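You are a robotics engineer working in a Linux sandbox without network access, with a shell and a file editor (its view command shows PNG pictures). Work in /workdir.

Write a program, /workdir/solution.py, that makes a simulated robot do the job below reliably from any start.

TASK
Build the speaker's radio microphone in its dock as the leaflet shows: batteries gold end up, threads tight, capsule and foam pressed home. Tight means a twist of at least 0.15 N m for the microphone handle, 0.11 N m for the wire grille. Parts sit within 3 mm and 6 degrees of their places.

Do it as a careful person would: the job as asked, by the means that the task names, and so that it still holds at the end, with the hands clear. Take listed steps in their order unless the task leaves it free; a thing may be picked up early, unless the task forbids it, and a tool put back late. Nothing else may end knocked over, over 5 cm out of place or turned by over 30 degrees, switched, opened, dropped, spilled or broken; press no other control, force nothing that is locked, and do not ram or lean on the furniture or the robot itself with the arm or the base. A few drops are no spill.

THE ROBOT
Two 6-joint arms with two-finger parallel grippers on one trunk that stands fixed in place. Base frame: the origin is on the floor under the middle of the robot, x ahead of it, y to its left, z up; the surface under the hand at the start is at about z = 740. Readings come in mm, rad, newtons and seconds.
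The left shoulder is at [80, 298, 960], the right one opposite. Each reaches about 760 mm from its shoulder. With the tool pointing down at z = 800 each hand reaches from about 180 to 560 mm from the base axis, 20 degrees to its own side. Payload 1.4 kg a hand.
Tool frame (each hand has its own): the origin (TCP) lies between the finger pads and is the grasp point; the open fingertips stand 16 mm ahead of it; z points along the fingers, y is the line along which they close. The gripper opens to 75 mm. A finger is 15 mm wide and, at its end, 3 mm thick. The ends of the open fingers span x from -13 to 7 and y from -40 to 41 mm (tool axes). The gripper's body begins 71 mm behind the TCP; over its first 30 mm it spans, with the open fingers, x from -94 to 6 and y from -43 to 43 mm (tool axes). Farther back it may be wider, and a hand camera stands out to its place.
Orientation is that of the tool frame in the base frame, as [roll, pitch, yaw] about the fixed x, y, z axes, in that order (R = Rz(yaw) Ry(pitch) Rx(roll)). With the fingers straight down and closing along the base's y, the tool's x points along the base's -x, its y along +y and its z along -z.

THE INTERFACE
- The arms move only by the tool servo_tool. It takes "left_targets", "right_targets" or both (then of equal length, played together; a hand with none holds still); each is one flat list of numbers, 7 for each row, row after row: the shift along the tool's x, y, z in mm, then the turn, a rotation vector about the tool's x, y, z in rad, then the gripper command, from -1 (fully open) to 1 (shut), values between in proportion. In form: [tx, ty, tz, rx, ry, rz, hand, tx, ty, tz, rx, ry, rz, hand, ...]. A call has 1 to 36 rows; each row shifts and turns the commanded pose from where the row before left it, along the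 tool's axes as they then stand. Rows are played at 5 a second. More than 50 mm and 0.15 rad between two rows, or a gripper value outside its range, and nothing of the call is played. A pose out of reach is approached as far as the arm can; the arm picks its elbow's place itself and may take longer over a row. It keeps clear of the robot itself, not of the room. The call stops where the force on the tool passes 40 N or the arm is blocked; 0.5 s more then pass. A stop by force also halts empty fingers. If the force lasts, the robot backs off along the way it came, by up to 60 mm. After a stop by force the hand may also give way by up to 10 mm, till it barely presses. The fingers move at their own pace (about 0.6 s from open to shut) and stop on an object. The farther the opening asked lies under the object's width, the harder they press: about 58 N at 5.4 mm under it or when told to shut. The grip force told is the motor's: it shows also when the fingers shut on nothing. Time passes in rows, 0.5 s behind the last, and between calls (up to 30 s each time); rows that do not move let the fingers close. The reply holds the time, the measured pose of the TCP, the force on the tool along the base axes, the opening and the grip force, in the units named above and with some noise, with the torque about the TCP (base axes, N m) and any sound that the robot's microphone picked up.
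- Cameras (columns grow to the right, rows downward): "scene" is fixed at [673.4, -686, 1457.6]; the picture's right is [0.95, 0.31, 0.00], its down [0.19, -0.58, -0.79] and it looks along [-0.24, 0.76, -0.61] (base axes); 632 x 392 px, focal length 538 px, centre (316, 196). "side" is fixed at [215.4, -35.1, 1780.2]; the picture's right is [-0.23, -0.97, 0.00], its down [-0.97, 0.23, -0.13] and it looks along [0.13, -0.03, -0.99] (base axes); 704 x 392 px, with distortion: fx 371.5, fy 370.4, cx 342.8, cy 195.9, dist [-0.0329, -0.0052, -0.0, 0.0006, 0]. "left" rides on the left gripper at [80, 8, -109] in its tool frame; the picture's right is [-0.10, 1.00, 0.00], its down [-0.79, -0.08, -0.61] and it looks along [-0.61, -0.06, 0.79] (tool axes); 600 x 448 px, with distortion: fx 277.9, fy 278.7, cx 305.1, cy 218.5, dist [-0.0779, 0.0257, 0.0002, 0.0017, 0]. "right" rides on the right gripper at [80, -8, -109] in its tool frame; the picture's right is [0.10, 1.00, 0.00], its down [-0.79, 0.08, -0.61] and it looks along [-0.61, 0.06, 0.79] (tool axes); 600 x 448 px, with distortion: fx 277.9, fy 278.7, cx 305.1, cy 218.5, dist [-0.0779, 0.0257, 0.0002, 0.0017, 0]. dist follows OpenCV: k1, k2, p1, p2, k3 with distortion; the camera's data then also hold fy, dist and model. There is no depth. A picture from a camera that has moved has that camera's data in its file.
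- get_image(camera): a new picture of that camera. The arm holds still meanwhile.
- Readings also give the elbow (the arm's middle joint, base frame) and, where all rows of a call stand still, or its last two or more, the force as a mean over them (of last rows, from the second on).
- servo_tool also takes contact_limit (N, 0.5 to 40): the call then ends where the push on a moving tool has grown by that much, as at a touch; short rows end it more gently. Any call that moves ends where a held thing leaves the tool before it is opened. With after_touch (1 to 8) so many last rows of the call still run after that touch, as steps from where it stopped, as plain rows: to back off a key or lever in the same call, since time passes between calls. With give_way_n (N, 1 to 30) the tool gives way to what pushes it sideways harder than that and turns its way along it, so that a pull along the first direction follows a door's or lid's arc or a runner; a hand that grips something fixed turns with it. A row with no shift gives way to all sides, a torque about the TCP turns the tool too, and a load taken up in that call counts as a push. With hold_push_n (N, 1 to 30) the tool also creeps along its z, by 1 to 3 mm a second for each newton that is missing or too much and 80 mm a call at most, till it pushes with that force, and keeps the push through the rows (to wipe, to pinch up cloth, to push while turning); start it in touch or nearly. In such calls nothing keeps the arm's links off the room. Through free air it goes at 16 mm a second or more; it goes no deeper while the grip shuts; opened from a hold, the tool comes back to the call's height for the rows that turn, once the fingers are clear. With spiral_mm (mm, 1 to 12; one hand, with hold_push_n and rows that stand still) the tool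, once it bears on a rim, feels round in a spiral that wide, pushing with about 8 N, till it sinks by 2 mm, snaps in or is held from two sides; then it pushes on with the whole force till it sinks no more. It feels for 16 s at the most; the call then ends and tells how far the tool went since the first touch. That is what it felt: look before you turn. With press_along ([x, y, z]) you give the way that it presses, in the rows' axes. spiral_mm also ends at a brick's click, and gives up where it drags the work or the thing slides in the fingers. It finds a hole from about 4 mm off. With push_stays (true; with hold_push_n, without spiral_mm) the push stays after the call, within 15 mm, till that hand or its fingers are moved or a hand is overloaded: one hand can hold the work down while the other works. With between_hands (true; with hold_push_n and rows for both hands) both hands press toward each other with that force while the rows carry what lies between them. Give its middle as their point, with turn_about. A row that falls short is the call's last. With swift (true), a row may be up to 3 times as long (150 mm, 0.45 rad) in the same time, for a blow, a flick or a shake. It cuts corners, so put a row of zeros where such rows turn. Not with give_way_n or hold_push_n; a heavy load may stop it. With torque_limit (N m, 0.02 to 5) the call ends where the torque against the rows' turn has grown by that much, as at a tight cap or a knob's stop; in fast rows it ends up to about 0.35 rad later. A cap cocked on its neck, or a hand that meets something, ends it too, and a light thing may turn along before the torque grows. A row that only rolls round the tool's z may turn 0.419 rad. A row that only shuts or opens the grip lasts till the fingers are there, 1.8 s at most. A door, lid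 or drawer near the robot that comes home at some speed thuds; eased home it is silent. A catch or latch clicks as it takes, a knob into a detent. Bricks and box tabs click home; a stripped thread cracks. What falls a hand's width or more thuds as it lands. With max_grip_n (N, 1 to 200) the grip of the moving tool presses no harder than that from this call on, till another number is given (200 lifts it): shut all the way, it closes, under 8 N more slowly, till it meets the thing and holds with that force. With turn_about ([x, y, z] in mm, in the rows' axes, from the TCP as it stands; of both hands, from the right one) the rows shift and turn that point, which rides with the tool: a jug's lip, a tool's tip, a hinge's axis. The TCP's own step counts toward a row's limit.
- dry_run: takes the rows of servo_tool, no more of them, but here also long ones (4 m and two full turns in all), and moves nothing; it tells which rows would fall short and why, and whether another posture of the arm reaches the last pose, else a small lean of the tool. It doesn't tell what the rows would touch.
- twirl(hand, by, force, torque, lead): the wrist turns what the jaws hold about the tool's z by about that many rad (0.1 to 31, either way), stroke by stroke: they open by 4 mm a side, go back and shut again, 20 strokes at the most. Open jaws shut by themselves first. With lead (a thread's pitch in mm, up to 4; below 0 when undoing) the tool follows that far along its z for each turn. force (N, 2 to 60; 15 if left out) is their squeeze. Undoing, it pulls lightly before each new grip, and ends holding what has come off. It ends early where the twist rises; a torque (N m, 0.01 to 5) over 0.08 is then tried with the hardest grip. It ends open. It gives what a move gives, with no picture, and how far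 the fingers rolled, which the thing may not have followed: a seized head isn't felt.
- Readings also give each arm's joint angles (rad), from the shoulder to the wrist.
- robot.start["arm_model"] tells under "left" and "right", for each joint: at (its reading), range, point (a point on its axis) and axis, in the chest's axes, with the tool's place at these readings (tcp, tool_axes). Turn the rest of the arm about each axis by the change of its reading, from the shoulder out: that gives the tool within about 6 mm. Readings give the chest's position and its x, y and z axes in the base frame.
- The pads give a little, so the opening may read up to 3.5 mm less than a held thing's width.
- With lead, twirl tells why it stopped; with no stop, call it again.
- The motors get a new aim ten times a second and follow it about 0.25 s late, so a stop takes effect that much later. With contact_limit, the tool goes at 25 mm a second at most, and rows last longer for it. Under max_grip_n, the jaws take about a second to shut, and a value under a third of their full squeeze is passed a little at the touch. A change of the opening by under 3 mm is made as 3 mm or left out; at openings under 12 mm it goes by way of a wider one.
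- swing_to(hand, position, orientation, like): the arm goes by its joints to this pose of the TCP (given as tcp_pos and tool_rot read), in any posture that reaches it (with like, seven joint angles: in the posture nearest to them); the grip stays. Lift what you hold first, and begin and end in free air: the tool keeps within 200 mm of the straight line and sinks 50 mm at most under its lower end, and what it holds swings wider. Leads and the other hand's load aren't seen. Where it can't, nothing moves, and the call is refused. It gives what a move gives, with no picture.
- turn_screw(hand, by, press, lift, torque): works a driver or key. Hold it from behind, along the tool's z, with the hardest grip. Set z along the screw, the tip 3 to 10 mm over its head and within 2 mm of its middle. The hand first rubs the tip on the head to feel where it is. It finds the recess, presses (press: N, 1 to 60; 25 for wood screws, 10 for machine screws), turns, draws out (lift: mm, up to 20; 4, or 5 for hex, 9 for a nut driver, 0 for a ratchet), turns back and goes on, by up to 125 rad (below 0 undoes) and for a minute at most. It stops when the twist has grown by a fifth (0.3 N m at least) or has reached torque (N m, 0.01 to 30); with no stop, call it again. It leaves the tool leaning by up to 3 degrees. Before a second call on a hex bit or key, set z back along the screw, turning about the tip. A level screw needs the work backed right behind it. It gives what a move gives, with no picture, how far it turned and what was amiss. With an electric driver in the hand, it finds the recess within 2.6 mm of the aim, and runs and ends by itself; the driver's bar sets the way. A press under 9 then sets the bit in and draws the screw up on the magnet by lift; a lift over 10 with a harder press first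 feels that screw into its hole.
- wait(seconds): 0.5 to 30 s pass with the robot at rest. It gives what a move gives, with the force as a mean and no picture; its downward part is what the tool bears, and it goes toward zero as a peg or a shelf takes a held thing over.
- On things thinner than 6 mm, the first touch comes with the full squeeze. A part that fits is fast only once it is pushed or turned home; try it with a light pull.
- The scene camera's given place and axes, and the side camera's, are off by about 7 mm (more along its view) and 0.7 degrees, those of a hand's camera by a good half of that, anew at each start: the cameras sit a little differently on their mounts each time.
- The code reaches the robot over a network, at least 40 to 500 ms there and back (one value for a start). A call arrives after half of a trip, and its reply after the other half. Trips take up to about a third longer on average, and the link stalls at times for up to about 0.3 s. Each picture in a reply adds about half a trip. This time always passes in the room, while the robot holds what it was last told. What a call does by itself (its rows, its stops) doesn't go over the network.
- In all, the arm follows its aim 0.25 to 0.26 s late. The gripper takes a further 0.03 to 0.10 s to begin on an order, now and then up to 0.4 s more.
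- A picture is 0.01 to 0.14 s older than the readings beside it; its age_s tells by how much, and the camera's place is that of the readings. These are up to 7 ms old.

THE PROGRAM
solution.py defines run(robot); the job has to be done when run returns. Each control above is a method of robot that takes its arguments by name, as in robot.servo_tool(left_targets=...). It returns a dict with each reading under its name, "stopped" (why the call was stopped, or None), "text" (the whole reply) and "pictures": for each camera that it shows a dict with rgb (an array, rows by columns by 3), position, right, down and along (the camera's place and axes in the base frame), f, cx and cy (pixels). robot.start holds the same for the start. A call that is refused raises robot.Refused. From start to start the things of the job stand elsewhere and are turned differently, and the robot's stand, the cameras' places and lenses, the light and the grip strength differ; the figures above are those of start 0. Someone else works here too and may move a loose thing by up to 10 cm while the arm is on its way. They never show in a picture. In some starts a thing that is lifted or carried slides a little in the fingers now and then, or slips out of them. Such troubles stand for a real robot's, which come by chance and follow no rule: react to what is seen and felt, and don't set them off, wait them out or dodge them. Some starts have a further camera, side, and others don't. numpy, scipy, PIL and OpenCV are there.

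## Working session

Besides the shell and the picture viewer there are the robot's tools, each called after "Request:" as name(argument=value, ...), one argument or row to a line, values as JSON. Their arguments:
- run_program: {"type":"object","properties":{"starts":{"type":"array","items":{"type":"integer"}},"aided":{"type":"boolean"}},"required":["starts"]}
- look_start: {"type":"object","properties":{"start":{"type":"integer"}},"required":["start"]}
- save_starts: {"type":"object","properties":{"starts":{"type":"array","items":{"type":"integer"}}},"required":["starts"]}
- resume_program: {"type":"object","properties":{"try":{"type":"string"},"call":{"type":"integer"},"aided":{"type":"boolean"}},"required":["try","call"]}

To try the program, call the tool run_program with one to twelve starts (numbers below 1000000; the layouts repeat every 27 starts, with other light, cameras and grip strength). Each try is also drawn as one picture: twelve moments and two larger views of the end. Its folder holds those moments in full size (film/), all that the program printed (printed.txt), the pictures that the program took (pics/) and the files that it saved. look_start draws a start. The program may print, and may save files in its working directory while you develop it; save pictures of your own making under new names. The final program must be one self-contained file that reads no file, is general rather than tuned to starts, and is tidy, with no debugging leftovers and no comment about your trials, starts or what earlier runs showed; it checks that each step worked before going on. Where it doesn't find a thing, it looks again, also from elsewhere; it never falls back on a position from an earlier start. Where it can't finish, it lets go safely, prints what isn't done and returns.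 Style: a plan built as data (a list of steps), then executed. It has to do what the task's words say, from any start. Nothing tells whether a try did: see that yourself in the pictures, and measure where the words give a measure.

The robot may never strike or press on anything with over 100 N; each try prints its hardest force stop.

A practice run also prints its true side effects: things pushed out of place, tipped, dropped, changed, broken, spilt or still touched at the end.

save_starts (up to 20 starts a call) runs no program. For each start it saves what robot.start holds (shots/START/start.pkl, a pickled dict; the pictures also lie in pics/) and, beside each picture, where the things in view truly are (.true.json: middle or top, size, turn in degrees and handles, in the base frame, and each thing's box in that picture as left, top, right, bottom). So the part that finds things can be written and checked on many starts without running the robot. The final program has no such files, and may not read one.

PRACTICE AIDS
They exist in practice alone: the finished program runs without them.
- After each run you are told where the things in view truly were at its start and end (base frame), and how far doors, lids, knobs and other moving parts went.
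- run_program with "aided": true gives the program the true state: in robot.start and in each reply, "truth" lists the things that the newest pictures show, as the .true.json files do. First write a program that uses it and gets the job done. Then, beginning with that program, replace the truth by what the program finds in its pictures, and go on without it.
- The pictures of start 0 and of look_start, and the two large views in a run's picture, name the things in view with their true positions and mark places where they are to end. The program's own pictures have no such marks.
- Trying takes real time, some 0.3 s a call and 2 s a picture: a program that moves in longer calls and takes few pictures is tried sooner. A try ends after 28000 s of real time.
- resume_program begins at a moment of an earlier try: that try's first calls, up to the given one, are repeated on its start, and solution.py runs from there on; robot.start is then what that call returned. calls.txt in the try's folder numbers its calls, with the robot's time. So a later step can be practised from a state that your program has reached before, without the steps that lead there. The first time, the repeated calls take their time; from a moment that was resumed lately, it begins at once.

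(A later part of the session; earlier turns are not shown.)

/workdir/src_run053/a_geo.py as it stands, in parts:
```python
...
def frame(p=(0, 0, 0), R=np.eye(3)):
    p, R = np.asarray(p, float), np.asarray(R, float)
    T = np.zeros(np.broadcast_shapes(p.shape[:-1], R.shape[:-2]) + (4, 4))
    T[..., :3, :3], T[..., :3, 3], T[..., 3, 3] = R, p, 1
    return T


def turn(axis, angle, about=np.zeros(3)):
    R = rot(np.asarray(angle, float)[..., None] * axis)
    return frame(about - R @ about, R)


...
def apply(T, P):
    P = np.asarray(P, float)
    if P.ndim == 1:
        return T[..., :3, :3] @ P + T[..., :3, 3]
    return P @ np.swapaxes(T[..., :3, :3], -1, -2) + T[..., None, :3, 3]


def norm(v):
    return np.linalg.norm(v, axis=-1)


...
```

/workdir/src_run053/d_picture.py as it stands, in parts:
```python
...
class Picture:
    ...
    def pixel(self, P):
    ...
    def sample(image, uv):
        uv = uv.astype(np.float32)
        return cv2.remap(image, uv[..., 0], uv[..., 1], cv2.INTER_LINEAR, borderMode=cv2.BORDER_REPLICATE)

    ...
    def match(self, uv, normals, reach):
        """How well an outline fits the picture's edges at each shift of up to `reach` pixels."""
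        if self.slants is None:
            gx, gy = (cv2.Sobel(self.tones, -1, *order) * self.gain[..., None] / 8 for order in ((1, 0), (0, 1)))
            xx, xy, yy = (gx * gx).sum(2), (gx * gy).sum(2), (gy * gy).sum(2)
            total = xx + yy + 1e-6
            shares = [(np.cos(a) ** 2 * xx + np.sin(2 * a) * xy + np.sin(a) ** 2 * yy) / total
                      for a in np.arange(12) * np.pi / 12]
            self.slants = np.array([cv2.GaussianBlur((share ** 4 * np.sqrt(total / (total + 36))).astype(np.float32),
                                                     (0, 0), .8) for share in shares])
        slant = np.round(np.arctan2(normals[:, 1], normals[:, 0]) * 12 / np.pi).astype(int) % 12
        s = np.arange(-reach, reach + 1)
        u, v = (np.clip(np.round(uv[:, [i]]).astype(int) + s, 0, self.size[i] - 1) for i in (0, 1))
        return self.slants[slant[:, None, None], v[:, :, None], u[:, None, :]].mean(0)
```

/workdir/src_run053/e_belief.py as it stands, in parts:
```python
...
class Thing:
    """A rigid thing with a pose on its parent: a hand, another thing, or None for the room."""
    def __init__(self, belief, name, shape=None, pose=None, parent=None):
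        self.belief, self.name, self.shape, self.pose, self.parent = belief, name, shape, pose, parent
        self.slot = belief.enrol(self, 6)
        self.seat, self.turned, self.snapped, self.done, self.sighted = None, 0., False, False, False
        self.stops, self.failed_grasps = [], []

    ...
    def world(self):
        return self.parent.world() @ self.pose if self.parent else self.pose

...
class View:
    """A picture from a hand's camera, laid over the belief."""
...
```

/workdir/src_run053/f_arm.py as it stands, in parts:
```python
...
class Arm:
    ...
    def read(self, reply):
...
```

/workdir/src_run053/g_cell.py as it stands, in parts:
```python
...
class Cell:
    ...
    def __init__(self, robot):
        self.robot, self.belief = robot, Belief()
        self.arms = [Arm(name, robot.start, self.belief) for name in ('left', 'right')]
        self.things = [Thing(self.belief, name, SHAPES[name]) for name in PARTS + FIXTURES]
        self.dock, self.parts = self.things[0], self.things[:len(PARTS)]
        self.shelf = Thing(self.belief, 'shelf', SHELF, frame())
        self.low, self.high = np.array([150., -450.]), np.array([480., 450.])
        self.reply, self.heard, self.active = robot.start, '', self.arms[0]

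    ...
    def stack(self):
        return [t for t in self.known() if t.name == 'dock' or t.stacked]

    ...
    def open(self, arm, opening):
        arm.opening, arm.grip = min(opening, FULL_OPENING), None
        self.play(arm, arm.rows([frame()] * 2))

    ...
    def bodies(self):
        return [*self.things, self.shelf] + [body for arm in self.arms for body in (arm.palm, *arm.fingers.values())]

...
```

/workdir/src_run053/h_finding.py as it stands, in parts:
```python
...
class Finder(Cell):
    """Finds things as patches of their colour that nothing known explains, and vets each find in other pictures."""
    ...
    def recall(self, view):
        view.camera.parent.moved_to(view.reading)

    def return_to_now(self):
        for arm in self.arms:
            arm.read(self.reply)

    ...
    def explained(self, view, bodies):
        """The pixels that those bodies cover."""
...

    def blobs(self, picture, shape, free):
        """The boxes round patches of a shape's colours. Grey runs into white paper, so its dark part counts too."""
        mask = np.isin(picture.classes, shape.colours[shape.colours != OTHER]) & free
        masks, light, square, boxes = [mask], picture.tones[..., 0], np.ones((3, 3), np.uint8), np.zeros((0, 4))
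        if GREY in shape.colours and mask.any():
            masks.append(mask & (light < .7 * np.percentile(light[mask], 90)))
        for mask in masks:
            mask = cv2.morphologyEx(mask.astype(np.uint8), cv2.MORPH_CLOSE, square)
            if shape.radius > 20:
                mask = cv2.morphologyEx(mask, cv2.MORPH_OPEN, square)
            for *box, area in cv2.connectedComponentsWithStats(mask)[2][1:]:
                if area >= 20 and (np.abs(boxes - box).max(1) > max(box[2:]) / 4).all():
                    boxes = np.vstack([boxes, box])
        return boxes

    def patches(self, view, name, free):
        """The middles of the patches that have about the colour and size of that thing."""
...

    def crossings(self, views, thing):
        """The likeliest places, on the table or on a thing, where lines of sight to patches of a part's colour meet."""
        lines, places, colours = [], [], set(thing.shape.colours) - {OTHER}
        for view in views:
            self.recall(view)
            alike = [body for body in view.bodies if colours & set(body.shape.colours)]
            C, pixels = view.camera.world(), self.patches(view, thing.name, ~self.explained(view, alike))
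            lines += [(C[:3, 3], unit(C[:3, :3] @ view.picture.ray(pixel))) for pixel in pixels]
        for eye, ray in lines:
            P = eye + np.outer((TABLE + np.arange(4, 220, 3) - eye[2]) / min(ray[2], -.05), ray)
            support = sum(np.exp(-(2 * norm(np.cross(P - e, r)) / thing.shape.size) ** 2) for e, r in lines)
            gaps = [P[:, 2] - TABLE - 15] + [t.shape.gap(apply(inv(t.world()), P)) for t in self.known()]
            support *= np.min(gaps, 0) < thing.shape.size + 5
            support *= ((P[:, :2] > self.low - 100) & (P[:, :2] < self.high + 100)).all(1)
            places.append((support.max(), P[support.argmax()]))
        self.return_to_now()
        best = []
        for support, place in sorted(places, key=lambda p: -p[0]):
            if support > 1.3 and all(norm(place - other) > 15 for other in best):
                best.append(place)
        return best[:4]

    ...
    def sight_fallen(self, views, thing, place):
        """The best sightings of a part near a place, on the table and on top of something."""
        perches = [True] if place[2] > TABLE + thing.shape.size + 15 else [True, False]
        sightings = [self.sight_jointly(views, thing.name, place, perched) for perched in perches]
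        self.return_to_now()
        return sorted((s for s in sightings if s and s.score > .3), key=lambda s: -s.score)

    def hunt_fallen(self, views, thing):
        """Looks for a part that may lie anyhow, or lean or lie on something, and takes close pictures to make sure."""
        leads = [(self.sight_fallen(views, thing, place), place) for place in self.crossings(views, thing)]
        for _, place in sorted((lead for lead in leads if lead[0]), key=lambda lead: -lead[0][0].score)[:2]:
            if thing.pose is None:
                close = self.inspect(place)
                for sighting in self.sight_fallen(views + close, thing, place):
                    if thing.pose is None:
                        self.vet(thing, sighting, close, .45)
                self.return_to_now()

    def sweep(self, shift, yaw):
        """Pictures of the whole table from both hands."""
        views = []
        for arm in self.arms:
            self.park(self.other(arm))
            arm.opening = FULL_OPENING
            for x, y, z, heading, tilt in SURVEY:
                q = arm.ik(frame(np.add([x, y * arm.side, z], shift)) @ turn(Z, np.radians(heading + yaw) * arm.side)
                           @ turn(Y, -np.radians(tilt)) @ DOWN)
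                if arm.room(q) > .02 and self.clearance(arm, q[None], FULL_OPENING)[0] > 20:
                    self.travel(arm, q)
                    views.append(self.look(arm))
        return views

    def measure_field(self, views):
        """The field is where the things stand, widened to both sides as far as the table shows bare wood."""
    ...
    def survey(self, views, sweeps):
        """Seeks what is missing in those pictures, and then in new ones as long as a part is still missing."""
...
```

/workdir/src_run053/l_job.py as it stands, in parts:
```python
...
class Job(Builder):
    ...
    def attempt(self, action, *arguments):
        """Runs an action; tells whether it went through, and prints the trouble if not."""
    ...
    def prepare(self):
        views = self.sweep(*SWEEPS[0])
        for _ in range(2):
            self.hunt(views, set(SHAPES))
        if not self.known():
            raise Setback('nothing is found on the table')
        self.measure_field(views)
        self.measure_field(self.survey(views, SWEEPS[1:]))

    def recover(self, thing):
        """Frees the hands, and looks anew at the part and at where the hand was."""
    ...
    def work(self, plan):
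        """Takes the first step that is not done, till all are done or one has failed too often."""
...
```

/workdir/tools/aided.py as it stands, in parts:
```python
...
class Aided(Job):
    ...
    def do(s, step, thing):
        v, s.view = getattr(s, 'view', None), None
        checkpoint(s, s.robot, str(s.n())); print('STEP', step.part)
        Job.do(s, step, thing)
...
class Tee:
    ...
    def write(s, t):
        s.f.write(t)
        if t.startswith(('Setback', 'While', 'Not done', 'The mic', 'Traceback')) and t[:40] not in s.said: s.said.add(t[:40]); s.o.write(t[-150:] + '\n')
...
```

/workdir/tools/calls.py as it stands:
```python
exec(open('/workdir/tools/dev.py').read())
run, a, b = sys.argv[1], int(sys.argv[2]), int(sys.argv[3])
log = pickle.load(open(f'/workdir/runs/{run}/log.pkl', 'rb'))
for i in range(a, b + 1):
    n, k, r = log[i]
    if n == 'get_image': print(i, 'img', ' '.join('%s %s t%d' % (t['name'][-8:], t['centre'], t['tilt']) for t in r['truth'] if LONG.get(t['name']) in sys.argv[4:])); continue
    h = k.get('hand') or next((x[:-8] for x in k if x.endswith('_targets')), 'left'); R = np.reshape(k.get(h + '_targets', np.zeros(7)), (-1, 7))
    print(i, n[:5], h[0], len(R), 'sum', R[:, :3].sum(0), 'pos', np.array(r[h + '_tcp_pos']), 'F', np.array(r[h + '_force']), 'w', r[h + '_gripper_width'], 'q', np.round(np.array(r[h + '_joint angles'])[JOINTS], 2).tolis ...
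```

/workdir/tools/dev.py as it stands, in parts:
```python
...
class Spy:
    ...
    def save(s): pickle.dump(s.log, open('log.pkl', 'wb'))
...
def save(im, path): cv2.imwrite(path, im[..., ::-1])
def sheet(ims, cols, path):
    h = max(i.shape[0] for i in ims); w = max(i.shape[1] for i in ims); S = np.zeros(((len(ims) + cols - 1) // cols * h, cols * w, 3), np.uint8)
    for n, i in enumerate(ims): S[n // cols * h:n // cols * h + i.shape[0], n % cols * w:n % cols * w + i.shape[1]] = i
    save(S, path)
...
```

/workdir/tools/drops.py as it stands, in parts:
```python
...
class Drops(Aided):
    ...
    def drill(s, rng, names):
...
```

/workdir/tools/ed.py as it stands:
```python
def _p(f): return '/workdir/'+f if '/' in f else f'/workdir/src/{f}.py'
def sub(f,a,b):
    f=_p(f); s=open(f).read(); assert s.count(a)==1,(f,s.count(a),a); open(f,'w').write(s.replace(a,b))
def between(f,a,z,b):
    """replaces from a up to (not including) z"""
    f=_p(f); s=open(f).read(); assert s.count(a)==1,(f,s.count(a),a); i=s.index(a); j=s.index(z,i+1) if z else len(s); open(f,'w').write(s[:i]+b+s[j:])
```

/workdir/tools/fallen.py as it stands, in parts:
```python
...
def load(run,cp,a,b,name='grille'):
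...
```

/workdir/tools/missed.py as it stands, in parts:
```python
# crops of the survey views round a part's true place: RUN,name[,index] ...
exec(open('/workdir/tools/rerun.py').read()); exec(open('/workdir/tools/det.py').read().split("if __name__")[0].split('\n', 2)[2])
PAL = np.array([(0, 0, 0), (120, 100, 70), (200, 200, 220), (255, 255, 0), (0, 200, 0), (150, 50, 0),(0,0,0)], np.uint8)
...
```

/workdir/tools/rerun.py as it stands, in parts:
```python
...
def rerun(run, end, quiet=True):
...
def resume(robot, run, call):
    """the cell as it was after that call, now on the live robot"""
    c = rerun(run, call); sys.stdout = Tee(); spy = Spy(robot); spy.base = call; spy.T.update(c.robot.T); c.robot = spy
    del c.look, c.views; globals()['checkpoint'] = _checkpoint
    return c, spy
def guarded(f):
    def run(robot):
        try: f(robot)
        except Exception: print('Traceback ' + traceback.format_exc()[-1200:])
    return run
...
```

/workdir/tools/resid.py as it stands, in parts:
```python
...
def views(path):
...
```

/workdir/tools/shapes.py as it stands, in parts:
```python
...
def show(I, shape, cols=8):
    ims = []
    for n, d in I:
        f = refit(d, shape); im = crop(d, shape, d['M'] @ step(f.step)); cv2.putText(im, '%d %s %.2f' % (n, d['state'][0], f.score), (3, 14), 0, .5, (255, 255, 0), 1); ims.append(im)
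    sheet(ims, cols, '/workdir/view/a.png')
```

```bash
cd /workdir && cat tools/dev.py | cut -c1-220; cat tools/drops.py | cut -c1-200
```

```text
# development harness: loads src/*.py into one namespace, adds logging and truth helpers
import glob, pickle, time, sys, os
import types
if 'mic' not in sys.modules:
    sys.modules['mic'] = types.ModuleType('mic')
    for _f in sorted(glob.glob('/workdir/%s/*.py' % os.environ.get('SRC', 'src'))): exec(compile(open(_f).read(), _f, 'exec'), sys.modules['mic'].__dict__)
from mic import *
import mic
np.set_printoptions(precision=1, suppress=True, linewidth=170)
LONG = {'microphone dock': 'dock', 'battery barrel': 'barrel', 'slim battery': 'battery', 'six-sided ring': 'six-sided ring', 'channel ring': 'channel ring', 'microphone handle': 'handle', 'microphone capsule': 'capsule'
def tpose(t):
    n = LONG[t['name']]; S = SHAPES[n]; yaw = np.radians(t['yaw'])
    if t['tilt'] < 45: return frame([*t['centre'][:2], t['foot_top_z'][0]]) @ turn(Z, yaw)
    c = np.array(t['centre'], float); c[2] = 740 + S.radius
    return frame(c) @ turn(Z, yaw + np.pi) @ turn(Y, np.pi / 2) @ frame(-S.middle)
class Spy:
    """wraps the robot; logs every call and reply"""
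    def __init__(s, robot):
        s.robot, s.start, s.Refused, s.log, s.T = robot, robot.start, robot.Refused, [('start', {}, robot.start)], {}
        s.note(robot.start)
    def note(s, r):
        t = r.get('truth') or []
        for n in set(x['name'] for x in t):
            if n in LONG: s.T[LONG[n]] = [x for x in t if x['name'] == n]
    def __getattr__(s, name):
        def f(**k):
            r = getattr(s.robot, name)(**k); s.log.append((name, k, r)); s.note(r)
            if r.get('stopped'): print('   [%d] stopped: %s' % (len(s.log) - 1, r['stopped']))
            return r
        return f
    def save(s): pickle.dump(s.log, open('log.pkl', 'wb'))
    def extra(s):
        return ' | '.join(l for l in s.log[-1][2]['text'].split('\n') if not l.startswith(('stops so', 'left_', 'right_', 'chest', 'time', 'left joints', 'right joints')))
class Replay:
    """plays a log back as a robot"""
    class Refused(Exception): pass
    def __init__(s, path): s.log = pickle.load(open(path, 'rb')); s.start = s.log[0][2]; s.i = 0
    def __getattr__(s, name):
        def f(**k):
            s.i += 1; assert s.log[s.i][0] == name, (s.i, name, s.log[s.i][0]); return s.log[s.i][2]
        return f
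def seed(cell, truth, spread=8):
    for t in truth or []:
        if t['name'] in LONG:
            same = [x for x in cell.things if x.name == LONG[t['name']]]; T = tpose(t)
            if any(x.pose is not None and (len(same) == 1 or norm(x.world()[:3, 3] - T[:3, 3]) < 35) for x in same): continue
            for x in same:
                if x.pose is None: x.lay(T, spread, .05); break
def draw(view, s=2, g=.7):
    pic = view.picture; im = cv2.resize((255 * (pic.rgb / 255.) ** g).astype(np.uint8), None, fx=s, fy=s, interpolation=cv2.INTER_CUBIC)
    for t in view.bodies:
        if not t.known or t.name == 'palm': continue
        o = view.outline(*view.setting(t), 3.5)
        if o:
            for u in o.pixels: cv2.circle(im, tuple(np.round((u + .5) * s - .5).astype(int)), 1, (255, 0, 255), -1)
    return im
def save(im, path): cv2.imwrite(path, im[..., ::-1])
def sheet(ims, cols, path):
    h = max(i.shape[0] for i in ims); w = max(i.shape[1] for i in ims); S = np.zeros(((len(ims) + cols - 1) // cols * h, cols * w, 3), np.uint8)
    for n, i in enumerate(ims): S[n // cols * h:n // cols * h + i.shape[0], n % cols * w:n % cols * w + i.shape[1]] = i
    save(S, path)
def replay_views(path, seeding=True):
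    """feeds a log's readings and pictures through the estimator (no grasps)"""
    R = Replay(path); c = Cell(R); seed(c, R.start.get('truth'))
    for i, (name, k, r) in enumerate(R.log[1:], 1):
        if name == 'get_image':
            if k['camera'] not in ('left', 'right'): continue
            R.i = i - 1; v = c.look(c.arms[k['camera'] == 'right']); yield c, v, r; seed(c, r.get('truth'))
        elif 'left_tcp_pos' in r:
            for a in c.arms: a.read(r)

def checkpoint(c, spy, tag):
    r, c.robot, rep, c.reply = c.robot, None, c.reply, None; c.calls = len(spy.log) - 1 + spy.__dict__.get('base', 0)
    pickle.dump(c, open(f'cp_{tag}.pkl', 'wb')); c.robot, c.reply = r, rep
    print(f'== checkpoint {tag} at call {c.calls}')
def restore(path, spy, calls=None):
    c = pickle.load(open(path, 'rb')); c.robot = spy; spy.base = calls or c.calls; c.reply = spy.start
    for t in c.things: t.shape = SHAPES[t.name]; t.__dict__.setdefault('snapped', False); t.__dict__.setdefault('sighted', False); t.__dict__.setdefault('stops', []); t.__dict__.setdefault('failed_grasps', [])
    c.dock, c.parts = c.things[0], c.things[:10]
    for a in c.arms:
        a.__dict__.setdefault('adrift', False); a.__dict__.setdefault('woods', [])
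        if isinstance(spy, Spy) and a.name + '_force' in spy.start and np.abs(np.array(spy.start[a.name + '_joint angles'])[JOINTS] - a.reading).max() > .05: print('Traceback RESUME DIVERGED', a.name)
        for k, f in a.fingers.items(): f.shape = FINGERS[k]
    return c
def part(c, n, i=0): return [t for t in c.things if t.name == n][i]
def tell(c, spy, *things):
    for t in things:
        if t.name not in spy.T: continue
        W = t.world(); x = min(spy.T[t.name], key=lambda x: norm(x['centre'] - t.middle()))
        print(' est %s t%.1f y%.0f | %s t%s y%s z%s' % (t.middle(), np.degrees(np.arccos(min(1, W[2, 2]))), np.degrees(np.arctan2(W[1, 0], W[0, 0])), x['centre'], x['tilt'], x['yaw'], x['foot_top_z']))
def scores(v): return ' '.join('%s %.2f' % (t.name[:7], f.score) for t, f in v.seen.items() if f)

def tr(spy, *names): return ' '.join('%s %s z%s t%s y%.0f' % (n[:4], x['centre'][:2], x['foot_top_z'][0], x['tilt'], x['yaw']) for n in names for x in spy.T.get(n, []))
# practice of the recovery: lets parts fall on purpose
exec(open('/workdir/tools/aided.py').read())
class Dropper(Spy):
    fuse = None
    def servo_tool(s, **k):
        call = Spy.__getattr__(s, 'servo_tool'); key = next(x for x in k if x.endswith('_targets')); R = np.reshape(k[key], (-1, 7))
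        if s.fuse is None or R[0, 6] < .99: return call(**k)
        run = np.cumsum(norm(R[:, :3]))
        if run[-1] < s.fuse: s.fuse -= run[-1]; return call(**k)
        i = int(np.searchsorted(run, s.fuse)); s.fuse = None; R = R[:i + 2].copy(); w = next(r for _, _, r in s.log[::-1] if 'left_force' in r)[key[:-8] + '_gripper_width']
        R[i:, 6] = max(1 - 2 * (w + 8) / 75, -1); r = call(**{key: R.ravel().tolist()}); s.fell = r[key[:-8] + '_tcp_pos']
        r = dict(call(**{key: [0, 0, 0, 0, 0, 0, 1]})); r['stopped'] = 'the held thing left the tool'; return r
LEVEL = {'barrel': 9, 'battery': 66, 'handle': 79, 'six-sided ring': 176, 'channel ring': 162, 'capsule': 172, 'grille': 175, 'foam': 186}
class Drops(Aided):
    def pick(s, thing, c):
        s.trail += c.arm.name[0] + ('' if c.direct else '*') + '%.0f ' % c.cost
        if c.direct and s.dist: s.robot.fuse = s.dist
        try: return Aided.pick(s, thing, c)
        finally:
            if not c.arm.load: s.robot.fuse = None
    def drill(s, rng, names):
        s.dist, s.trail = 0, ''
        s.measure_field(s.survey(s.parts)); s.do(PLAN[0], s.dock)
        for i in names:
            t = s.things[i]
            for cycle in range(3):
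                s.dist = (rng.uniform(15, 120) if rng.random() < .65 else rng.uniform(120, 330)) * (cycle < 2); s.trail = ''; s.robot.fell = None; n0 = s.n()
                for attempt in range(4):
                    s.view = None; checkpoint(s, s.robot, str(s.n()))
                    try:
                        if not t.known: s.trail += 'UNKNOWN '; break
                        goal = raised(s.dock.world(), LEVEL[t.name]); arm = s.fetch(t, Goal(goal, 40))
                        if s.dist: s.carry(arm, goal @ SPINS, 40)
                        s.robot.fuse = None; s.free_hand(arm, False); s.trail += 'OK'; break
                    except Setback as e:
                        s.robot.fuse = None; print('setback', e)
                        if s.robot.fell is None: s.trail += '<%s> ' % str(e)[:60]
                        m = s.n(); c0 = time.process_time(); s.recover(t); s.trail += 'rec%d/%.0fs ' % (s.n() - m, time.process_time() - c0)
                        if s.robot.fell is not None: break
                x = min(s.robot.T[t.name], key=lambda x: norm(x['centre'] - t.middle()) if t.known else 0); d = min(s.robot.T['dock'], key=lambda x: 0)['centre'] - s.dock.middle()
                est = 'err %s t%.0f' % (np.round(t.middle() + d - x['centre']), np.degrees(np.arccos(np.clip(t.world()[2, 2], -1, 1)))) if t.known else 'MISSING'
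                print('CYCLE [%d] %s d%.0f h%s | %s | true %s t%s %s' % (n0, t.name[:7], s.dist, s.robot.fell and round(s.robot.fell[2] - 740), s.trail, [int(v) for v in x['centre']], x['tilt'], est))
                if not t.known or x['centre'][2] < 700: t.pose = None; s.parts = [p for p in s.parts if p is not t]; break
mic.Drops = Drops; Drops.__module__ = 'mic'
def run(robot):
    sys.stdout = Tee(); spy = Dropper(robot); c = Drops(spy); rng = np.random.default_rng(int(abs(robot.start['left_tcp_pos'][0]) * 10))
    try: c.drill(rng, DRILL)
    except Exception: print('Traceback ' + traceback.format_exc()[-900:])
    finally: spy.save(); print('calls', len(spy.log))
```

```bash
cd /workdir && cat > /tmp/e.py <<'E'
exec(open('tools/ed.py').read())
sub('d_picture',"""            self.slants = np.array([cv2.GaussianBlur((share ** 4 * np.sqrt(total / (total + 36))).astype(np.float32),
                                                     (0, 0), .8) for share in shares])""",
"""            strength = 255 * np.sqrt(total / (total + 36))
            self.slants = np.array([cv2.GaussianBlur(share ** 4 * strength, (0, 0), .8) + .5 for share in shares], 'u1')""")
sub('d_picture',"""u[:, None, :]].mean(0)""","""u[:, None, :]].mean(0) / 255""")
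sub('e_belief',"self.stops, self.failed_grasps = [], []","self.stops, self.failed_grasps, self.false_leads = [], [], []")
sub('g_cell',"""        self.reply, self.heard, self.active = robot.start, '', self.arms[0]""",
"""        self.reply, self.heard, self.active, self.first_views = robot.start, '', self.arms[0], []""")
sub('h_finding','''    def blobs(self, picture, shape, free):''','''    def novel(self, view):
        """The pixels that have changed since the first picture from about there; all of them if none was taken."""
        old = next((v for v in self.first_views if v.camera is view.camera and norm(v.reading - view.reading) < .1), view)
        if old is view:
            return True
        pic, C = view.picture, view.camera.world()
        rays = pic.ray(np.stack(np.meshgrid(*(np.arange(3.5, n, 8) for n in pic.size)), -1)) @ C[:3, :3].T
        P = C[:3, 3] + rays * (TABLE - C[2, 3]) / np.minimum(rays[..., 2:], -.2)
        self.recall(old)
        uv = cv2.resize(old.picture.pixel(apply(inv(old.camera.world()), P)), tuple(map(int, pic.size)))
        self.recall(view)
        now, then = (np.log(cv2.GaussianBlur(rgb.astype(np.float32), (0, 0), 1) + 15)
                     for rgb in (pic.rgb, pic.sample(old.picture.rgb, uv)))
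        now, square = now - np.median(now - then, (0, 1)), np.ones((5, 5), np.uint8)
        change = np.maximum(cv2.erode(then, square) - now, now - cv2.dilate(then, square)).max(2)
        return cv2.morphologyEx((change > .12).astype(np.uint8), cv2.MORPH_CLOSE, square, iterations=2) > 0

    def blobs(self, picture, shape, free):''')
sub('h_finding',"""            C, pixels = view.camera.world(), self.patches(view, thing.name, ~self.explained(view, alike))
""","""            pixels = self.patches(view, thing.name, ~self.explained(view, alike) & self.novel(view))
            C = view.camera.world()
""")
sub('h_finding',"""            places.append((support.max()""","""            support *= .3 ** sum(norm(P - lead) < 30 for lead in thing.false_leads)
            places.append((support.max()""")
sub('h_finding',"""                        self.vet(thing, sighting, close, .45)
                self.return_to_now()
""","""                        self.vet(thing, sighting, close, .45)
                self.return_to_now()
                thing.false_leads += [place] * (thing.pose is None)
""")
sub('l_job',"""        self.measure_field(self.survey(views, SWEEPS[1:]))
""","""        self.measure_field(self.survey(views, SWEEPS[1:]))
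        self.first_views = views
""")
s=open('tools/dev.py').read()
s=s.replace("""    pickle.dump(c, open(f'cp_{tag}.pkl', 'wb')); c.robot, c.reply = r, rep""","""    fv, c.first_views = getattr(c, 'first_views', []), []
    pickle.dump(c, open(f'cp_{tag}.pkl', 'wb')); c.robot, c.reply, c.first_views = r, rep, fv""")
s=s.replace("""    c.dock, c.parts = c.things[0], c.things[:10]
""","""    c.dock, c.parts = c.things[0], c.things[:10]
    for t in c.things: t.__dict__.setdefault('false_leads', [])
    c.first_views = first_views(c, os.path.dirname(path))
""")
s+='''
def first_views(c, folder):
    """the first sweep's views, rebuilt from the run's log"""
    if not os.path.exists(folder + '/log.pkl') or not hasattr(mic.Finder, 'novel'): return []
    out = []
    for n, k, r in pickle.load(open(folder + '/log.pkl', 'rb'))[:40]:
        if 'left_force' in r: last = r
        if n == 'get_image':
            a = c.arms[k['camera'] == 'right']; v = View(Picture(r['pictures'][a.name], list(a.woods)), a.camera, c.bodies())
            v.reading = np.array(last[a.name + '_joint angles'])[JOINTS]
            out = [o for o in out if norm(o.reading - v.reading) > .05] + [v]
    return out[:14]
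'''
open('tools/dev.py','w').write(s)
E
python3 /tmp/e.py; cat > /tmp/t3.py <<'E'
exec(open('/workdir/tools/rerun.py').read())
oc=Finder.crossings; oh=Finder.hunt_fallen
def P(*a): print(*a,file=sys.stderr)
def cr(s,views,thing):
    if len(views)<10:
        thing.false_leads=[]; return oc(s,views,thing)
    thing.false_leads=[]
    r=oc(s,views,thing); P('crossings',s.n(),len(views),[p.round() for p in r])
    ims=[]
    for v in views[3:]:
        s.recall(v); t0=time.time(); m=s.novel(v); t0=time.time()-t0
        im=v.picture.rgb.copy()
        if m is not True: im[m]=(im[m]*.5+[127,0,127]).astype(np.uint8)
        alike=[b for b in v.bodies if GREY in b.shape.colours]
        for u in s.patches(v,'grille',~s.explained(v,alike)&m): cv2.circle(im,tuple(map(int,u)),8,(0,255,0),2)
        ims.append(cv2.resize(im,(450,336),interpolation=cv2.INTER_AREA))
    P(t0); sheet(ims,4,'/workdir/view/a.png')
    for p in r: P(p.round(),[(round(x.score,2),x.level and round(x.level),round(np.degrees(np.arccos(x.attitude[2,2])))) for x in s.sight_fallen(views,thing,p)])
    raise Stop
Finder.crossings=cr
c = rerun('053_start111', 462)
E
rm -f view/a.png; timeout 550 python3 /tmp/t3.py 2>&1 | tail -30; tail -3 /tmp/rerun.txt
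```

```text
crossings 359 17 [array([ 637., -167.,  768.]), array([609., 372., 750.]), array([706., -55., 777.]), array([ 624., -176.,  771.])]
0.026340723037719727
[ 637. -167.  768.] [(np.float64(0.63), None, 140), (np.float64(0.54), 764, 144)]
[609. 372. 750.] [(np.float64(0.6), 760, 36), (np.float64(0.59), None, 79)]
[706. -55. 777.] [(np.float64(0.33), 760, 18), (np.float64(0.31), None, 0)]
[ 624. -176.  771.] [(np.float64(0.61), None, 140), (np.float64(0.52), 764, 144)]
  [305] r w46.0 grille:0.66/124/0.9 est [ 596.8 -180.6  816.6] t0.5 y0 | [618.0, -173.0, 816.0] t1 y-178.0 z[789.0, 842.0]
Setback: the right arm was stopped: stopped in row 5 (right hand): the held thing left the tool; the commanded pose is now the measured one.
  [308] review at [array([ 552.1, -144.5,  760. ])]
```

View /workdir/view/a.png

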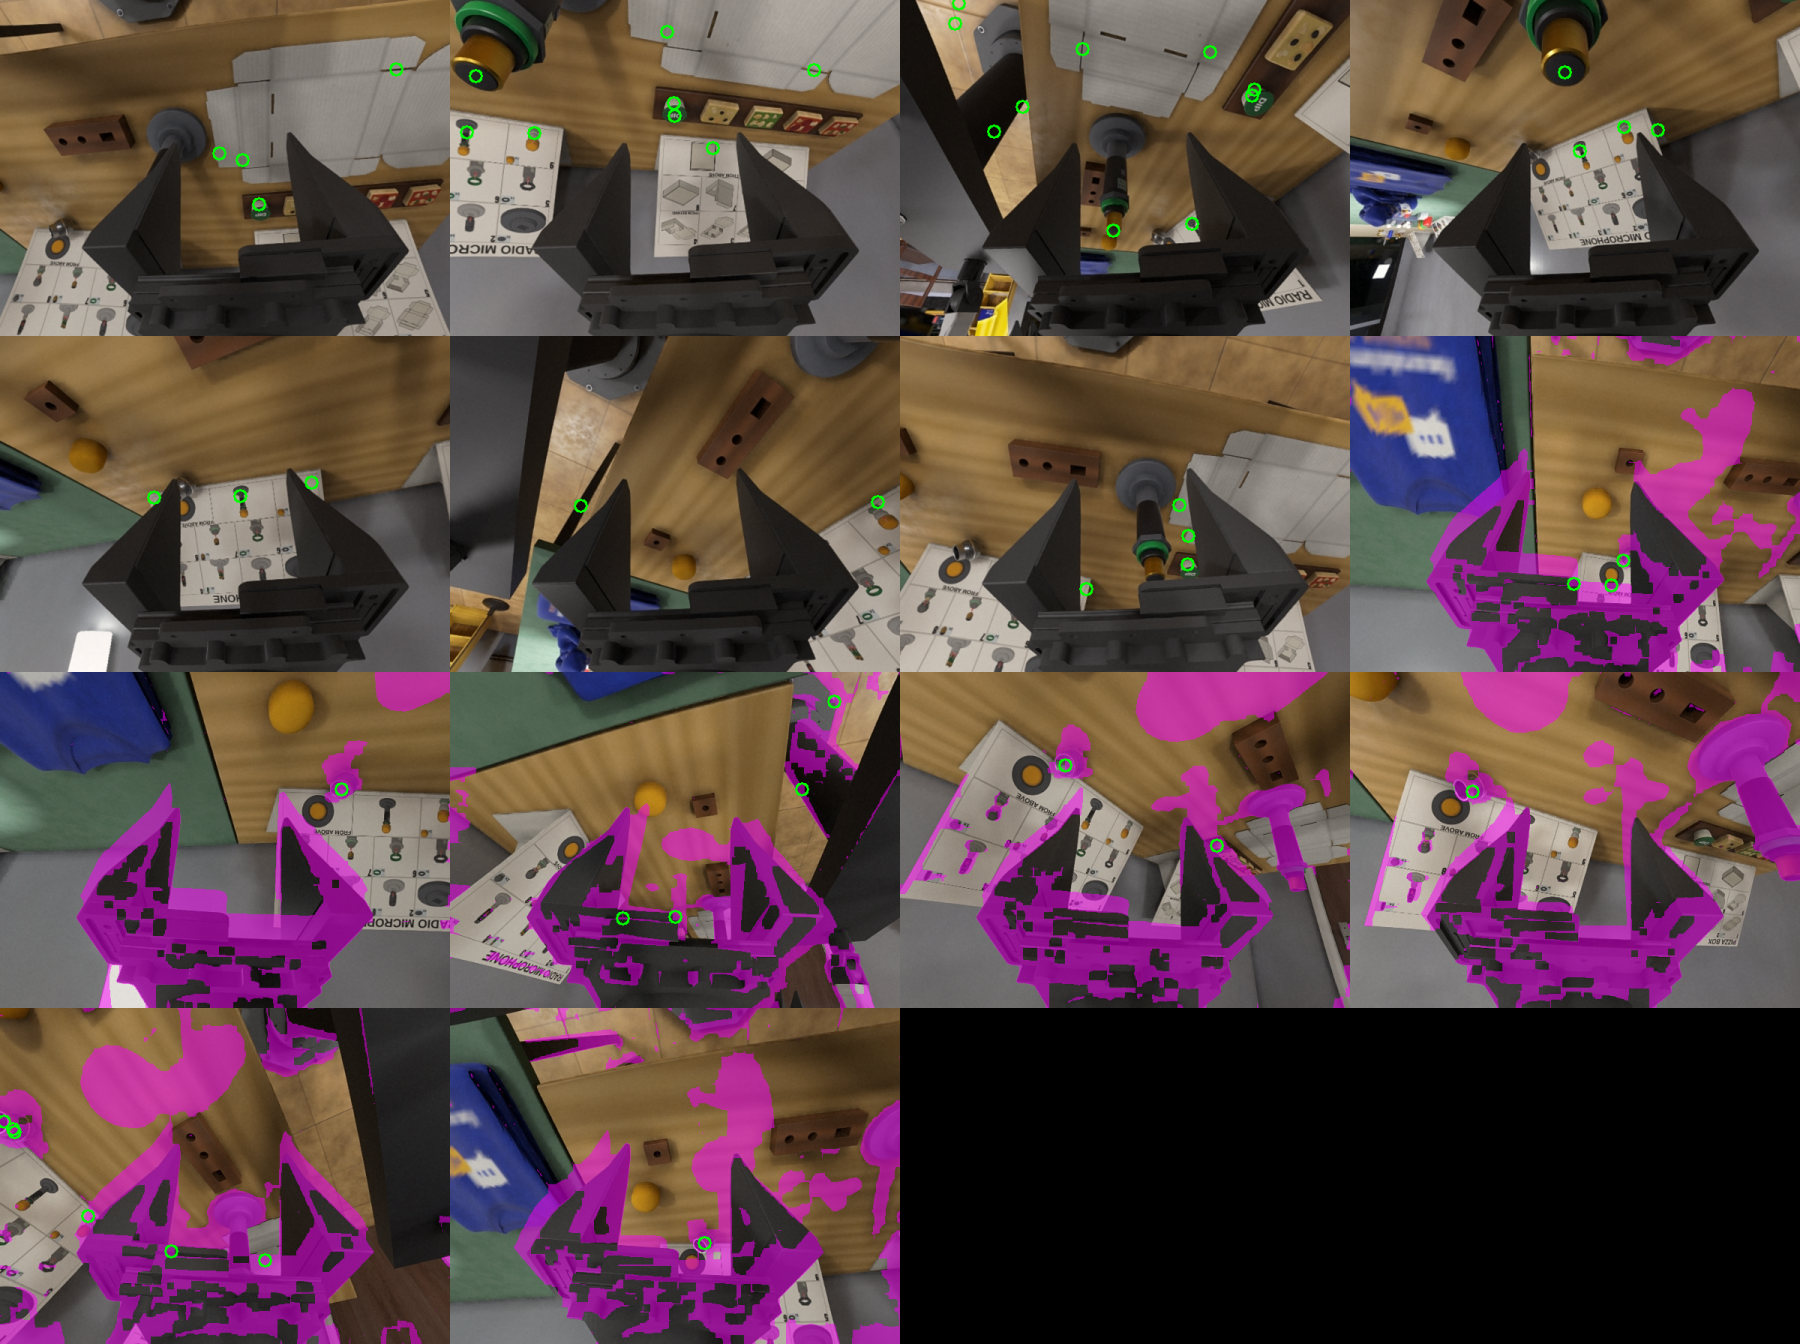

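```bash
cd /workdir && cat > /tmp/e.py <<'E'
exec(open('tools/ed.py').read())
sub('h_finding','''        """Pictures of the whole table from both hands."""''','''        """Pictures of the whole table from both hands, at poses that go by the readings and so can be repeated."""''')
sub('h_finding',"""                q = arm.ik(frame(np.add([x, y * arm.side, z], shift)) @ turn(Z, np.radians(heading + yaw) * arm.side)
                           @ turn(Y, -np.radians(tilt)) @ DOWN)
""","""                T = frame(np.add([x, y * arm.side, z], shift)) @ turn(Z, np.radians(heading + yaw) * arm.side)
                q = arm.chain.ik(T @ turn(Y, -np.radians(tilt)) @ DOWN) + arm.errors[:6]
""")
sub('h_finding',"""        old = next((v for v in self.first_views if v.camera is view.camera and norm(v.reading - view.reading) < .1), view)
        if old is view:
            return True
        pic, C = view.picture, view.camera.world()
""","""        twins = [v for v in self.first_views if v.camera is view.camera and norm(v.reading - view.reading) < .12]
        if not twins:
            return True
        old, pic, C = twins[0], view.picture, view.camera.world()
""")
sub('d_picture',"""            self.slants = np.array([cv2.GaussianBlur(share ** 4 * strength, (0, 0), .8) + .5 for share in shares], 'u1')""",
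"""            self.slants = np.uint8([cv2.GaussianBlur(share ** 4 * strength, (0, 0), .8) + .5 for share in shares])""")
E
python3 /tmp/e.py; python3 tools/smoke.py; grep -n "checkpoint\|review" runs/053_start111/out.txt | tail -8
cat > solution.py <<'E'
exec(open('/workdir/tools/rerun.py').read())
def f(robot):
    c, spy = resume(robot, '053_start111', 306)
    try:
        c.recover(c.things[8]); c.work(PLAN); print('Not done', [t.name for t in c.parts if not t.done])
    finally: spy.save(); print('calls', len(spy.log))
run = guarded(f)
E
python3 tools/calls.py 053_start111 303 309
```

```text
87:  [227] review at [array([593.3,  66.1, 743.9])]
89:== checkpoint 233 at call 233
99:== checkpoint 257 at call 257
112:== checkpoint 293 at call 293
120:  [308] review at [array([ 552.1, -144.5,  760. ])]
122:== checkpoint 462 at call 462
125:  [463] review at [array([626.8,  73. , 760. ])]
127:== checkpoint 612 at call 612
303 servo r 1 sum [0. 0. 0.] pos [ 622.2 -167.1  777.1] F [-2.2 -0.9  0.2] w 46.0 q [0.27, 1.04, 1.14, 0.4, 1.81, 0.46] 
304 servo r 4 sum [-40.9   5.6 -56.9] pos [ 619.8 -166.9  828.5] F [ 0.1 -0.2 -2.3] w 46.0 q [0.27, 0.96, 1.08, 0.54, 1.8, 0.46] 
305 img 
306 servo r 16 sum [ 194.   121.9 -106. ] pos [ 572.5 -128.3  834. ] F [ 2.7  1.3 -1.1] w 17.2 q [0.35, 0.79, 1.37, 0.4, 1.74, 0.35] stopped in row 5 (right hand): the held thing left the tool; the commanded pose is now the measured one
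307 servo r 1 sum [0. 0. 0.] pos [ 571.7 -129.   833.3] F [-0.4  1.3  0.3] w 31.3 q [0.35, 0.79, 1.37, 0.41, 1.74, 0.35] 
308 servo r 3 sum [-21.6   5.4 -27.6] pos [ 572.  -126.9  858.3] F [ 0.6 -0.3 -0.8] w 31.3 q [0.35, 0.76, 1.32, 0.49, 1.74, 0.35] 
309 swing r 1 sum [0. 0. 0.] pos [ 572.5 -127.7  857.1] F [-1.   0.1  0.5] w 31.3 q [0.35, 0.76, 1.32, 0.48, 1.74, 0.35] Traceback (most recent call last):
  File "/workdir/tools/smoke.py", line 7, in <module>
    c = restore(f, R()); t = c.things[k]; t0 = time.process_time()
  File "<string>", line 82, in restore
  File "<string>", line 105, in first_views
  File "/workdir/src/g_cell.py", line 174, in bodies
    return [*self.things, self.shelf] + [body for arm in self.arms for body in (arm.palm, *arm.fingers.values())]
                          ^^^^^^^^^^
AttributeError: 'Aided' object has no attribute 'shelf'
```

```bash
cd /workdir && python3 - <<'E'
s=open('tools/dev.py').read()
s=s.replace("    c.first_views = first_views(","    if not hasattr(c, 'shelf') and isinstance(SHELF, Shape): c.shelf = Thing(c.belief, 'shelf', SHELF, frame())\n    c.first_views = first_views(")
open('tools/dev.py','w').write(s)
E
python3 tools/smoke.py
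```

```text
dock 0.9 True 1s | barrel 1.0 True 2s | batter 11.4 False 12s | batter 1.0 True 1s | handle 14.8 False 8s | six-si 8.0 False 2s | channe 14.5 False 1s | capsul 4.9 True 1s | grille 2.5 True 2s | foam 6.0 True 1s | 
undefined {'sink', 'rock'} unused [] []
unknown self. set()
```

Request:
resume_program(
  try="053_start111",
  call=306,
  aided=true,
)

```text
start 111: the program ran to its end; ended at 1066 s after 221 calls; force stops 0; side effects: none; picture: runs/054_start111/film.png
truly, at the start (base frame, mm): microphone dock middle [453.0, -104.0, 755.0], turned -95.0 degrees; battery barrel middle [524.0, 99.0, 778.0], turned -72.0 degrees; slim battery middle [306.0, -145.0, 765.0], turned 48.0 degrees; slim battery middle [333.0, 187.0, 765.0], turned 20.0 degrees; six-sided ring middle [552.0, 178.0, 744.0], turned 111.0 degrees; channel ring middle [614.0, 73.0, 744.0], turned -170.0 degrees; microphone handle middle [318.0, -66.0, 760.0], turned 19.0 degrees; microphone capsule middle [510.0, 30.0, 751.0], turned -73.0 degrees; wire grille middle [621.0, -174.0, 766.0], turned -179.0 degrees; foam windscreen middle [495.0, -268.0, 763.0], turned -55.0 degrees; capsule holder middle [398.0, -222.0, 748.0], turned -90.0 degrees; pizza box left front ear middle [315.0, 374.0, 741.0], turned to -0.0 degrees (shut 90.0, open 0.0); pizza box left side middle [315.0, 491.0, 741.0], turned to 0.0 degrees (shut 90.0, open 0.0); pizza box front wall middle [426.0, 374.0, 741.0], turned to -0.0 degrees (shut 90.0, open 0.0); pizza box middle [426.0, 491.0, 741.0], turned 0.0 degrees; pizza box wall top middle [426.0, 346.0, 741.0], turned to -0.0 degrees (shut 90.0, open 0.0)
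truly, at the end (base frame, mm): microphone dock middle [423.0, 226.0, 755.0], turned 180.0 degrees; battery barrel middle [423.0, 226.0, 788.0], turned -1.0 degrees; slim battery middle [431.0, 225.0, 813.0], turned 9.0 degrees; slim battery middle [415.0, 226.0, 813.0], turned 83.0 degrees; six-sided ring middle [423.0, 226.0, 897.0], turned 67.0 degrees; channel ring middle [423.0, 226.0, 906.0], turned -67.0 degrees; microphone handle middle [423.0, 226.0, 867.0], turned 150.0 degrees; microphone capsule middle [423.0, 226.0, 927.0], turned -122.0 degrees; wire grille middle [423.0, 226.0, 937.0], turned 36.0 degrees; foam windscreen middle [423.0, 226.0, 948.0], turned -123.0 degrees; pizza box inner wall middle [426.0, 318.0, 741.0], turned to 0.0 degrees (shut 90.0, open 0.0); pizza box wall top middle [426.0, 346.0, 741.0], turned to -0.0 degrees (shut 90.0, open 0.0); folded blue t-shirt middle [389.0, -587.0, 769.0], turned -89.0 degrees; pizza box front wall middle [426.0, 374.0, 741.0], turned to -0.0 degrees (shut 90.0, open 0.0); cell holder middle [398.0, 63.0, 753.0], turned -90.0 degrees; folded blue t-shirt middle [385.0, -585.0, 749.0], turned -91.0 degrees
truly, parts that move: pizza box left front ear turns from 90 (shut) to 0 (open) degrees: -0 at the start, -0 to -0 on the way, -0 at the end; pizza box left side turns from 90 (shut) to 0 (open) degrees: 0 at the start, 0 to 0 on the way, 0 at the end; pizza box front wall turns from 90 (shut) to 0 (open) degrees: -0 at the start, -0 to -0 on the way, -0 at the end; pizza box wall top turns from 90 (shut) to 0 (open) degrees: -0 at the start, -0 to -0 on the way, -0 at the end; pizza box inner wall turns from 90 (shut) to 0 (open) degrees: 0 at the start, 0 to 0 on the way, 0 at the end; pizza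 box right front ear turns from 90 (shut) to 0 (open) degrees: -0 at the start, -0 to -0 on the way, -0 at the end; pizza box left back ear turns from 90 (shut) to 0 (open) degrees: 0 at the start, 0 to 0 on the way, 0 at the end; pizza box right side turns from 90 (shut) to 0 (open) degrees: 0 at the start, 0 to 0 on the way, 0 at the end
Not done
```

```bash
cd /workdir; grep -v checkpoint runs/054_start111/out.txt | cut -c1-170; cp -r src src_ctx10
```

```text
  [307] review at [array([ 552.1, -144.5,  760. ])]
  [364] survey: 17 views, missing []
STEP grille
  pick grille right cost 24.2 opening 67 direct False
  [366] r w67.5 grille:0.68/187/1.0 est [ 628.3 -163.   765.3] t138.8 y-117 | [650.0, -156.0, 766.0] t140 y-58.0 z[724.0, 807.0]
  [370] r w67.5 grille:0.73/219/1.0 est [ 628.6 -162.8  765.3] t138.6 y-117 | [650.0, -156.0, 766.0] t140 y-58.0 z[724.0, 807.0]
  [373] r w47.2 grille:0.67/109/0.9 est [ 626.2 -160.3  810.7] t138.6 y-118 | [647.0, -155.0, 809.0] t140 y-58.0 z[767.0, 850.0]
  [375] r w47.2 grille:0.77/108/0.9 est [ 374.  -232.2  815.7] t83.0 y168 | [398.0, -225.0, 814.0] t85 y11.0 z[779.0, 849.0]
  [379] r w47.2 grille:0.65/109/0.9 dock:None est [ 373.9 -232.4  781.9] t82.7 y168 | [399.0, -225.0, 780.0] t85 y12.0 z[745.0, 814.0]
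  [384] r w63.3 grille:0.77/170/1.0 est [ 374.9 -231.6  778. ] t84.3 y169 | [400.0, -224.0, 779.0] t84 y13.0 z[744.0, 814.0]
  pick grille left cost 5.6 opening 67 direct True
  [387] l w68.0 grille:0.60/168/1.0 est [ 375.3 -232.3  778.6] t84.2 y169 | [400.0, -224.0, 779.0] t84 y13.0 z[744.0, 814.0]
  [392] l w68.0 grille:0.92/113/0.9 est [ 375.5 -231.4  778.6] t84.2 y171 | [400.0, -224.0, 779.0] t84 y13.0 z[744.0, 814.0]
  [397] l w47.1 grille:0.73/125/1.0 est [ 373.8 -228.1  827. ] t83.6 y170 | [399.0, -221.0, 827.0] t86 y12.0 z[793.0, 861.0]
  [399] l w47.1 grille:0.65/120/1.0 dock:0.87/82/0.2 est [405.5 218.5 995.7] t1.3 y95 | [425.0, 224.0, 995.0] t3 y43.0 z[967.0, 1022.0]
  insert grille tip [ 5.9 -3.5 12.7] slant 30
  [404] l w47.1 grille:0.69/125/1.0 dock:0.85/76/0.2 est [401.6 221.3 974.4] t0.3 y96 | [422.0, 228.0, 973.0] t2 y43.0 z[946.0, 1000.0]
  [406] l w47.1 grille:0.70/125/1.0 dock:0.87/77/0.2 est [401.3 220.6 974.7] t0.4 y96 | [422.0, 227.0, 974.0] t2 y43.0 z[946.0, 1001.0]
  [411] l w47.1 grille:0.69/125/1.0 dock:0.89/93/0.2 est [402.  219.3 951.7] t0.6 y96 | [422.0, 225.0, 951.0] t2 y43.0 z[923.0, 978.0]
  inserted after 14 calls at [2.6 0.7 4.9]
  [421] l w61.6 grille:0.70/134/1.0 est [403.  218.9 940.3] t0.1 y97 | [423.0, 226.0, 941.0] t0 y46.0 z[915.0, 967.0]
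   stroke 41 turned 4.2 False max twist 0.05
   stroke 41 turned 8.4 False max twist 0.11
   [136] stopped: stopped in row 4 (left hand): the torque grew by the amount asked; the commanded pose is now the measured one
   stroke 41 turned 12.5 False max twist 0.11
   [143] stopped: stopped in row 2 (left hand): the torque grew by the amount asked; the commanded pose is now the measured one
   stroke 41 turned 12.7 True max twist 0.31
  [459] l w61.3 grille:0.70/134/1.0 est [402.5 218.1 936.7] t0.2 y96 | [423.0, 226.0, 937.0] t0 y36.0 z[911.0, 963.0]
  screwed grille turned 12.7
STEP foam
  pick foam right cost 8.1 opening 75 direct False
  [465] r w75.0 foam:0.93/120/1.0 est [ 470.7 -276.8  763.7] t0.2 y0 | [495.0, -268.0, 763.0] t0 y-55.0 z[740.0, 786.0]
  [468] r w75.0 foam:0.88/158/1.0 est [ 470.6 -276.7  763.7] t0.1 y0 | [495.0, -268.0, 763.0] t0 y-55.0 z[740.0, 786.0]
  [471] r w49.8 foam:0.35/114/0.7 est [ 471.9 -277.3  820.3] t0.2 y-0 | [496.0, -268.0, 818.0] t0 y-55.0 z[795.0, 842.0]
  [473] r w49.8 foam:0.37/113/0.7 est [ 373.9 -109.   802.9] t0.2 y30 | [398.0, -102.0, 802.0] t0 y-25.0 z[779.0, 825.0]
  [477] r w49.8 foam:0.37/112/0.7 dock:0.74/131/0.5 est [ 374.6 -109.7  767.8] t0.2 y30 | [398.0, -102.0, 767.0] t0 y-25.0 z[744.0, 791.0]
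  [482] r w74.8 foam:0.95/118/1.0 est [ 374.1 -109.6  763.9] t0.0 y30 | [397.0, -102.0, 763.0] t0 y-25.0 z[740.0, 786.0]
  pick foam left cost 1.1 opening 75 direct True
  [485] l w75.0 foam:0.94/125/1.0 est [ 374.1 -109.6  764. ] t0.0 y30 | [397.0, -102.0, 763.0] t0 y-25.0 z[740.0, 786.0]
  [489] l w75.0 foam:0.89/169/1.0 est [ 374.1 -109.5  763.9] t0.1 y30 | [397.0, -102.0, 763.0] t0 y-25.0 z[740.0, 786.0]
  [492] l w48.8 foam:0.25/131/0.8 est [ 374.3 -105.6  819. ] t0.6 y30 | [397.0, -98.0, 818.0] t0 y-25.0 z[795.0, 842.0]
  [496] l w48.8 foam:0.37/133/0.8 dock:0.76/234/0.6 est [ 405.7  219.3 1006.5] t0.5 y-68 | [426.0, 227.0, 1006.0] t0 y-123.0 z[982.0, 1029.0]
  insert foam tip [ 1.9 -0.5  2.7] slant 7
  [501] l w48.8 foam:0.33/133/0.8 dock:0.78/245/0.7 est [401.3 217.5 989.4] t0.6 y-69 | [422.0, 225.0, 989.0] t1 y-124.0 z[965.0, 1012.0]
  [503] l w48.8 foam:0.37/135/0.8 dock:0.77/241/0.6 est [401.6 218.  993.4] t0.1 y-69 | [422.0, 225.0, 992.0] t0 y-123.0 z[969.0, 1016.0]
  [506] l w58.6 foam:0.94/170/1.0 dock:0.79/253/0.7 est [402.7 219.5 978.6] t0.0 y-69 | [423.0, 226.0, 977.0] t0 y-124.0 z[954.0, 1001.0]
  inserted after 15 calls at [-0.3 -0.2  1.2]
  [516] l w59.5 foam:0.98/117/1.0 est [402.5 219.5 949.5] t0.4 y-68 | [423.0, 226.0, 949.0] t0 y-124.0 z[926.0, 973.0]
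  [527] l w20.6 foam:0.99/101/0.9 est [402.6 218.6 948.4] t0.5 y-68 | [423.0, 226.0, 948.0] t0 y-123.0 z[925.0, 971.0]
  pressed foam heard snap max force 17
Not done []
calls 222
```

```bash
cd /workdir && python3 - <<'E'
s=open('tools/drops.py').read()
s=s.replace("s.measure_field(s.survey(s.parts)); s.do(PLAN[0], s.dock)","s.prepare(); s.attempt(s.do, PLAN[0], s.dock) or (s.recover(s.dock), s.do(PLAN[0], s.dock))")
s=s.replace("try: c.drill(rng, DRILL)","try: c.drill(rng, DRILL or [8, *rng.choice([1, 2, 4, 5, 6, 7, 9], 3, replace=False)])")
open('tools/drops.py','w').write(s)
E
printf "DRILL=None\nexec(open('/workdir/tools/drops.py').read())\n" > solution.py; cp -r src src_run055; df -h /workdir | tail -1; du -sh runs
```

```text
/dev/vda        252G   19G   64G  23% /
16G	runs
```

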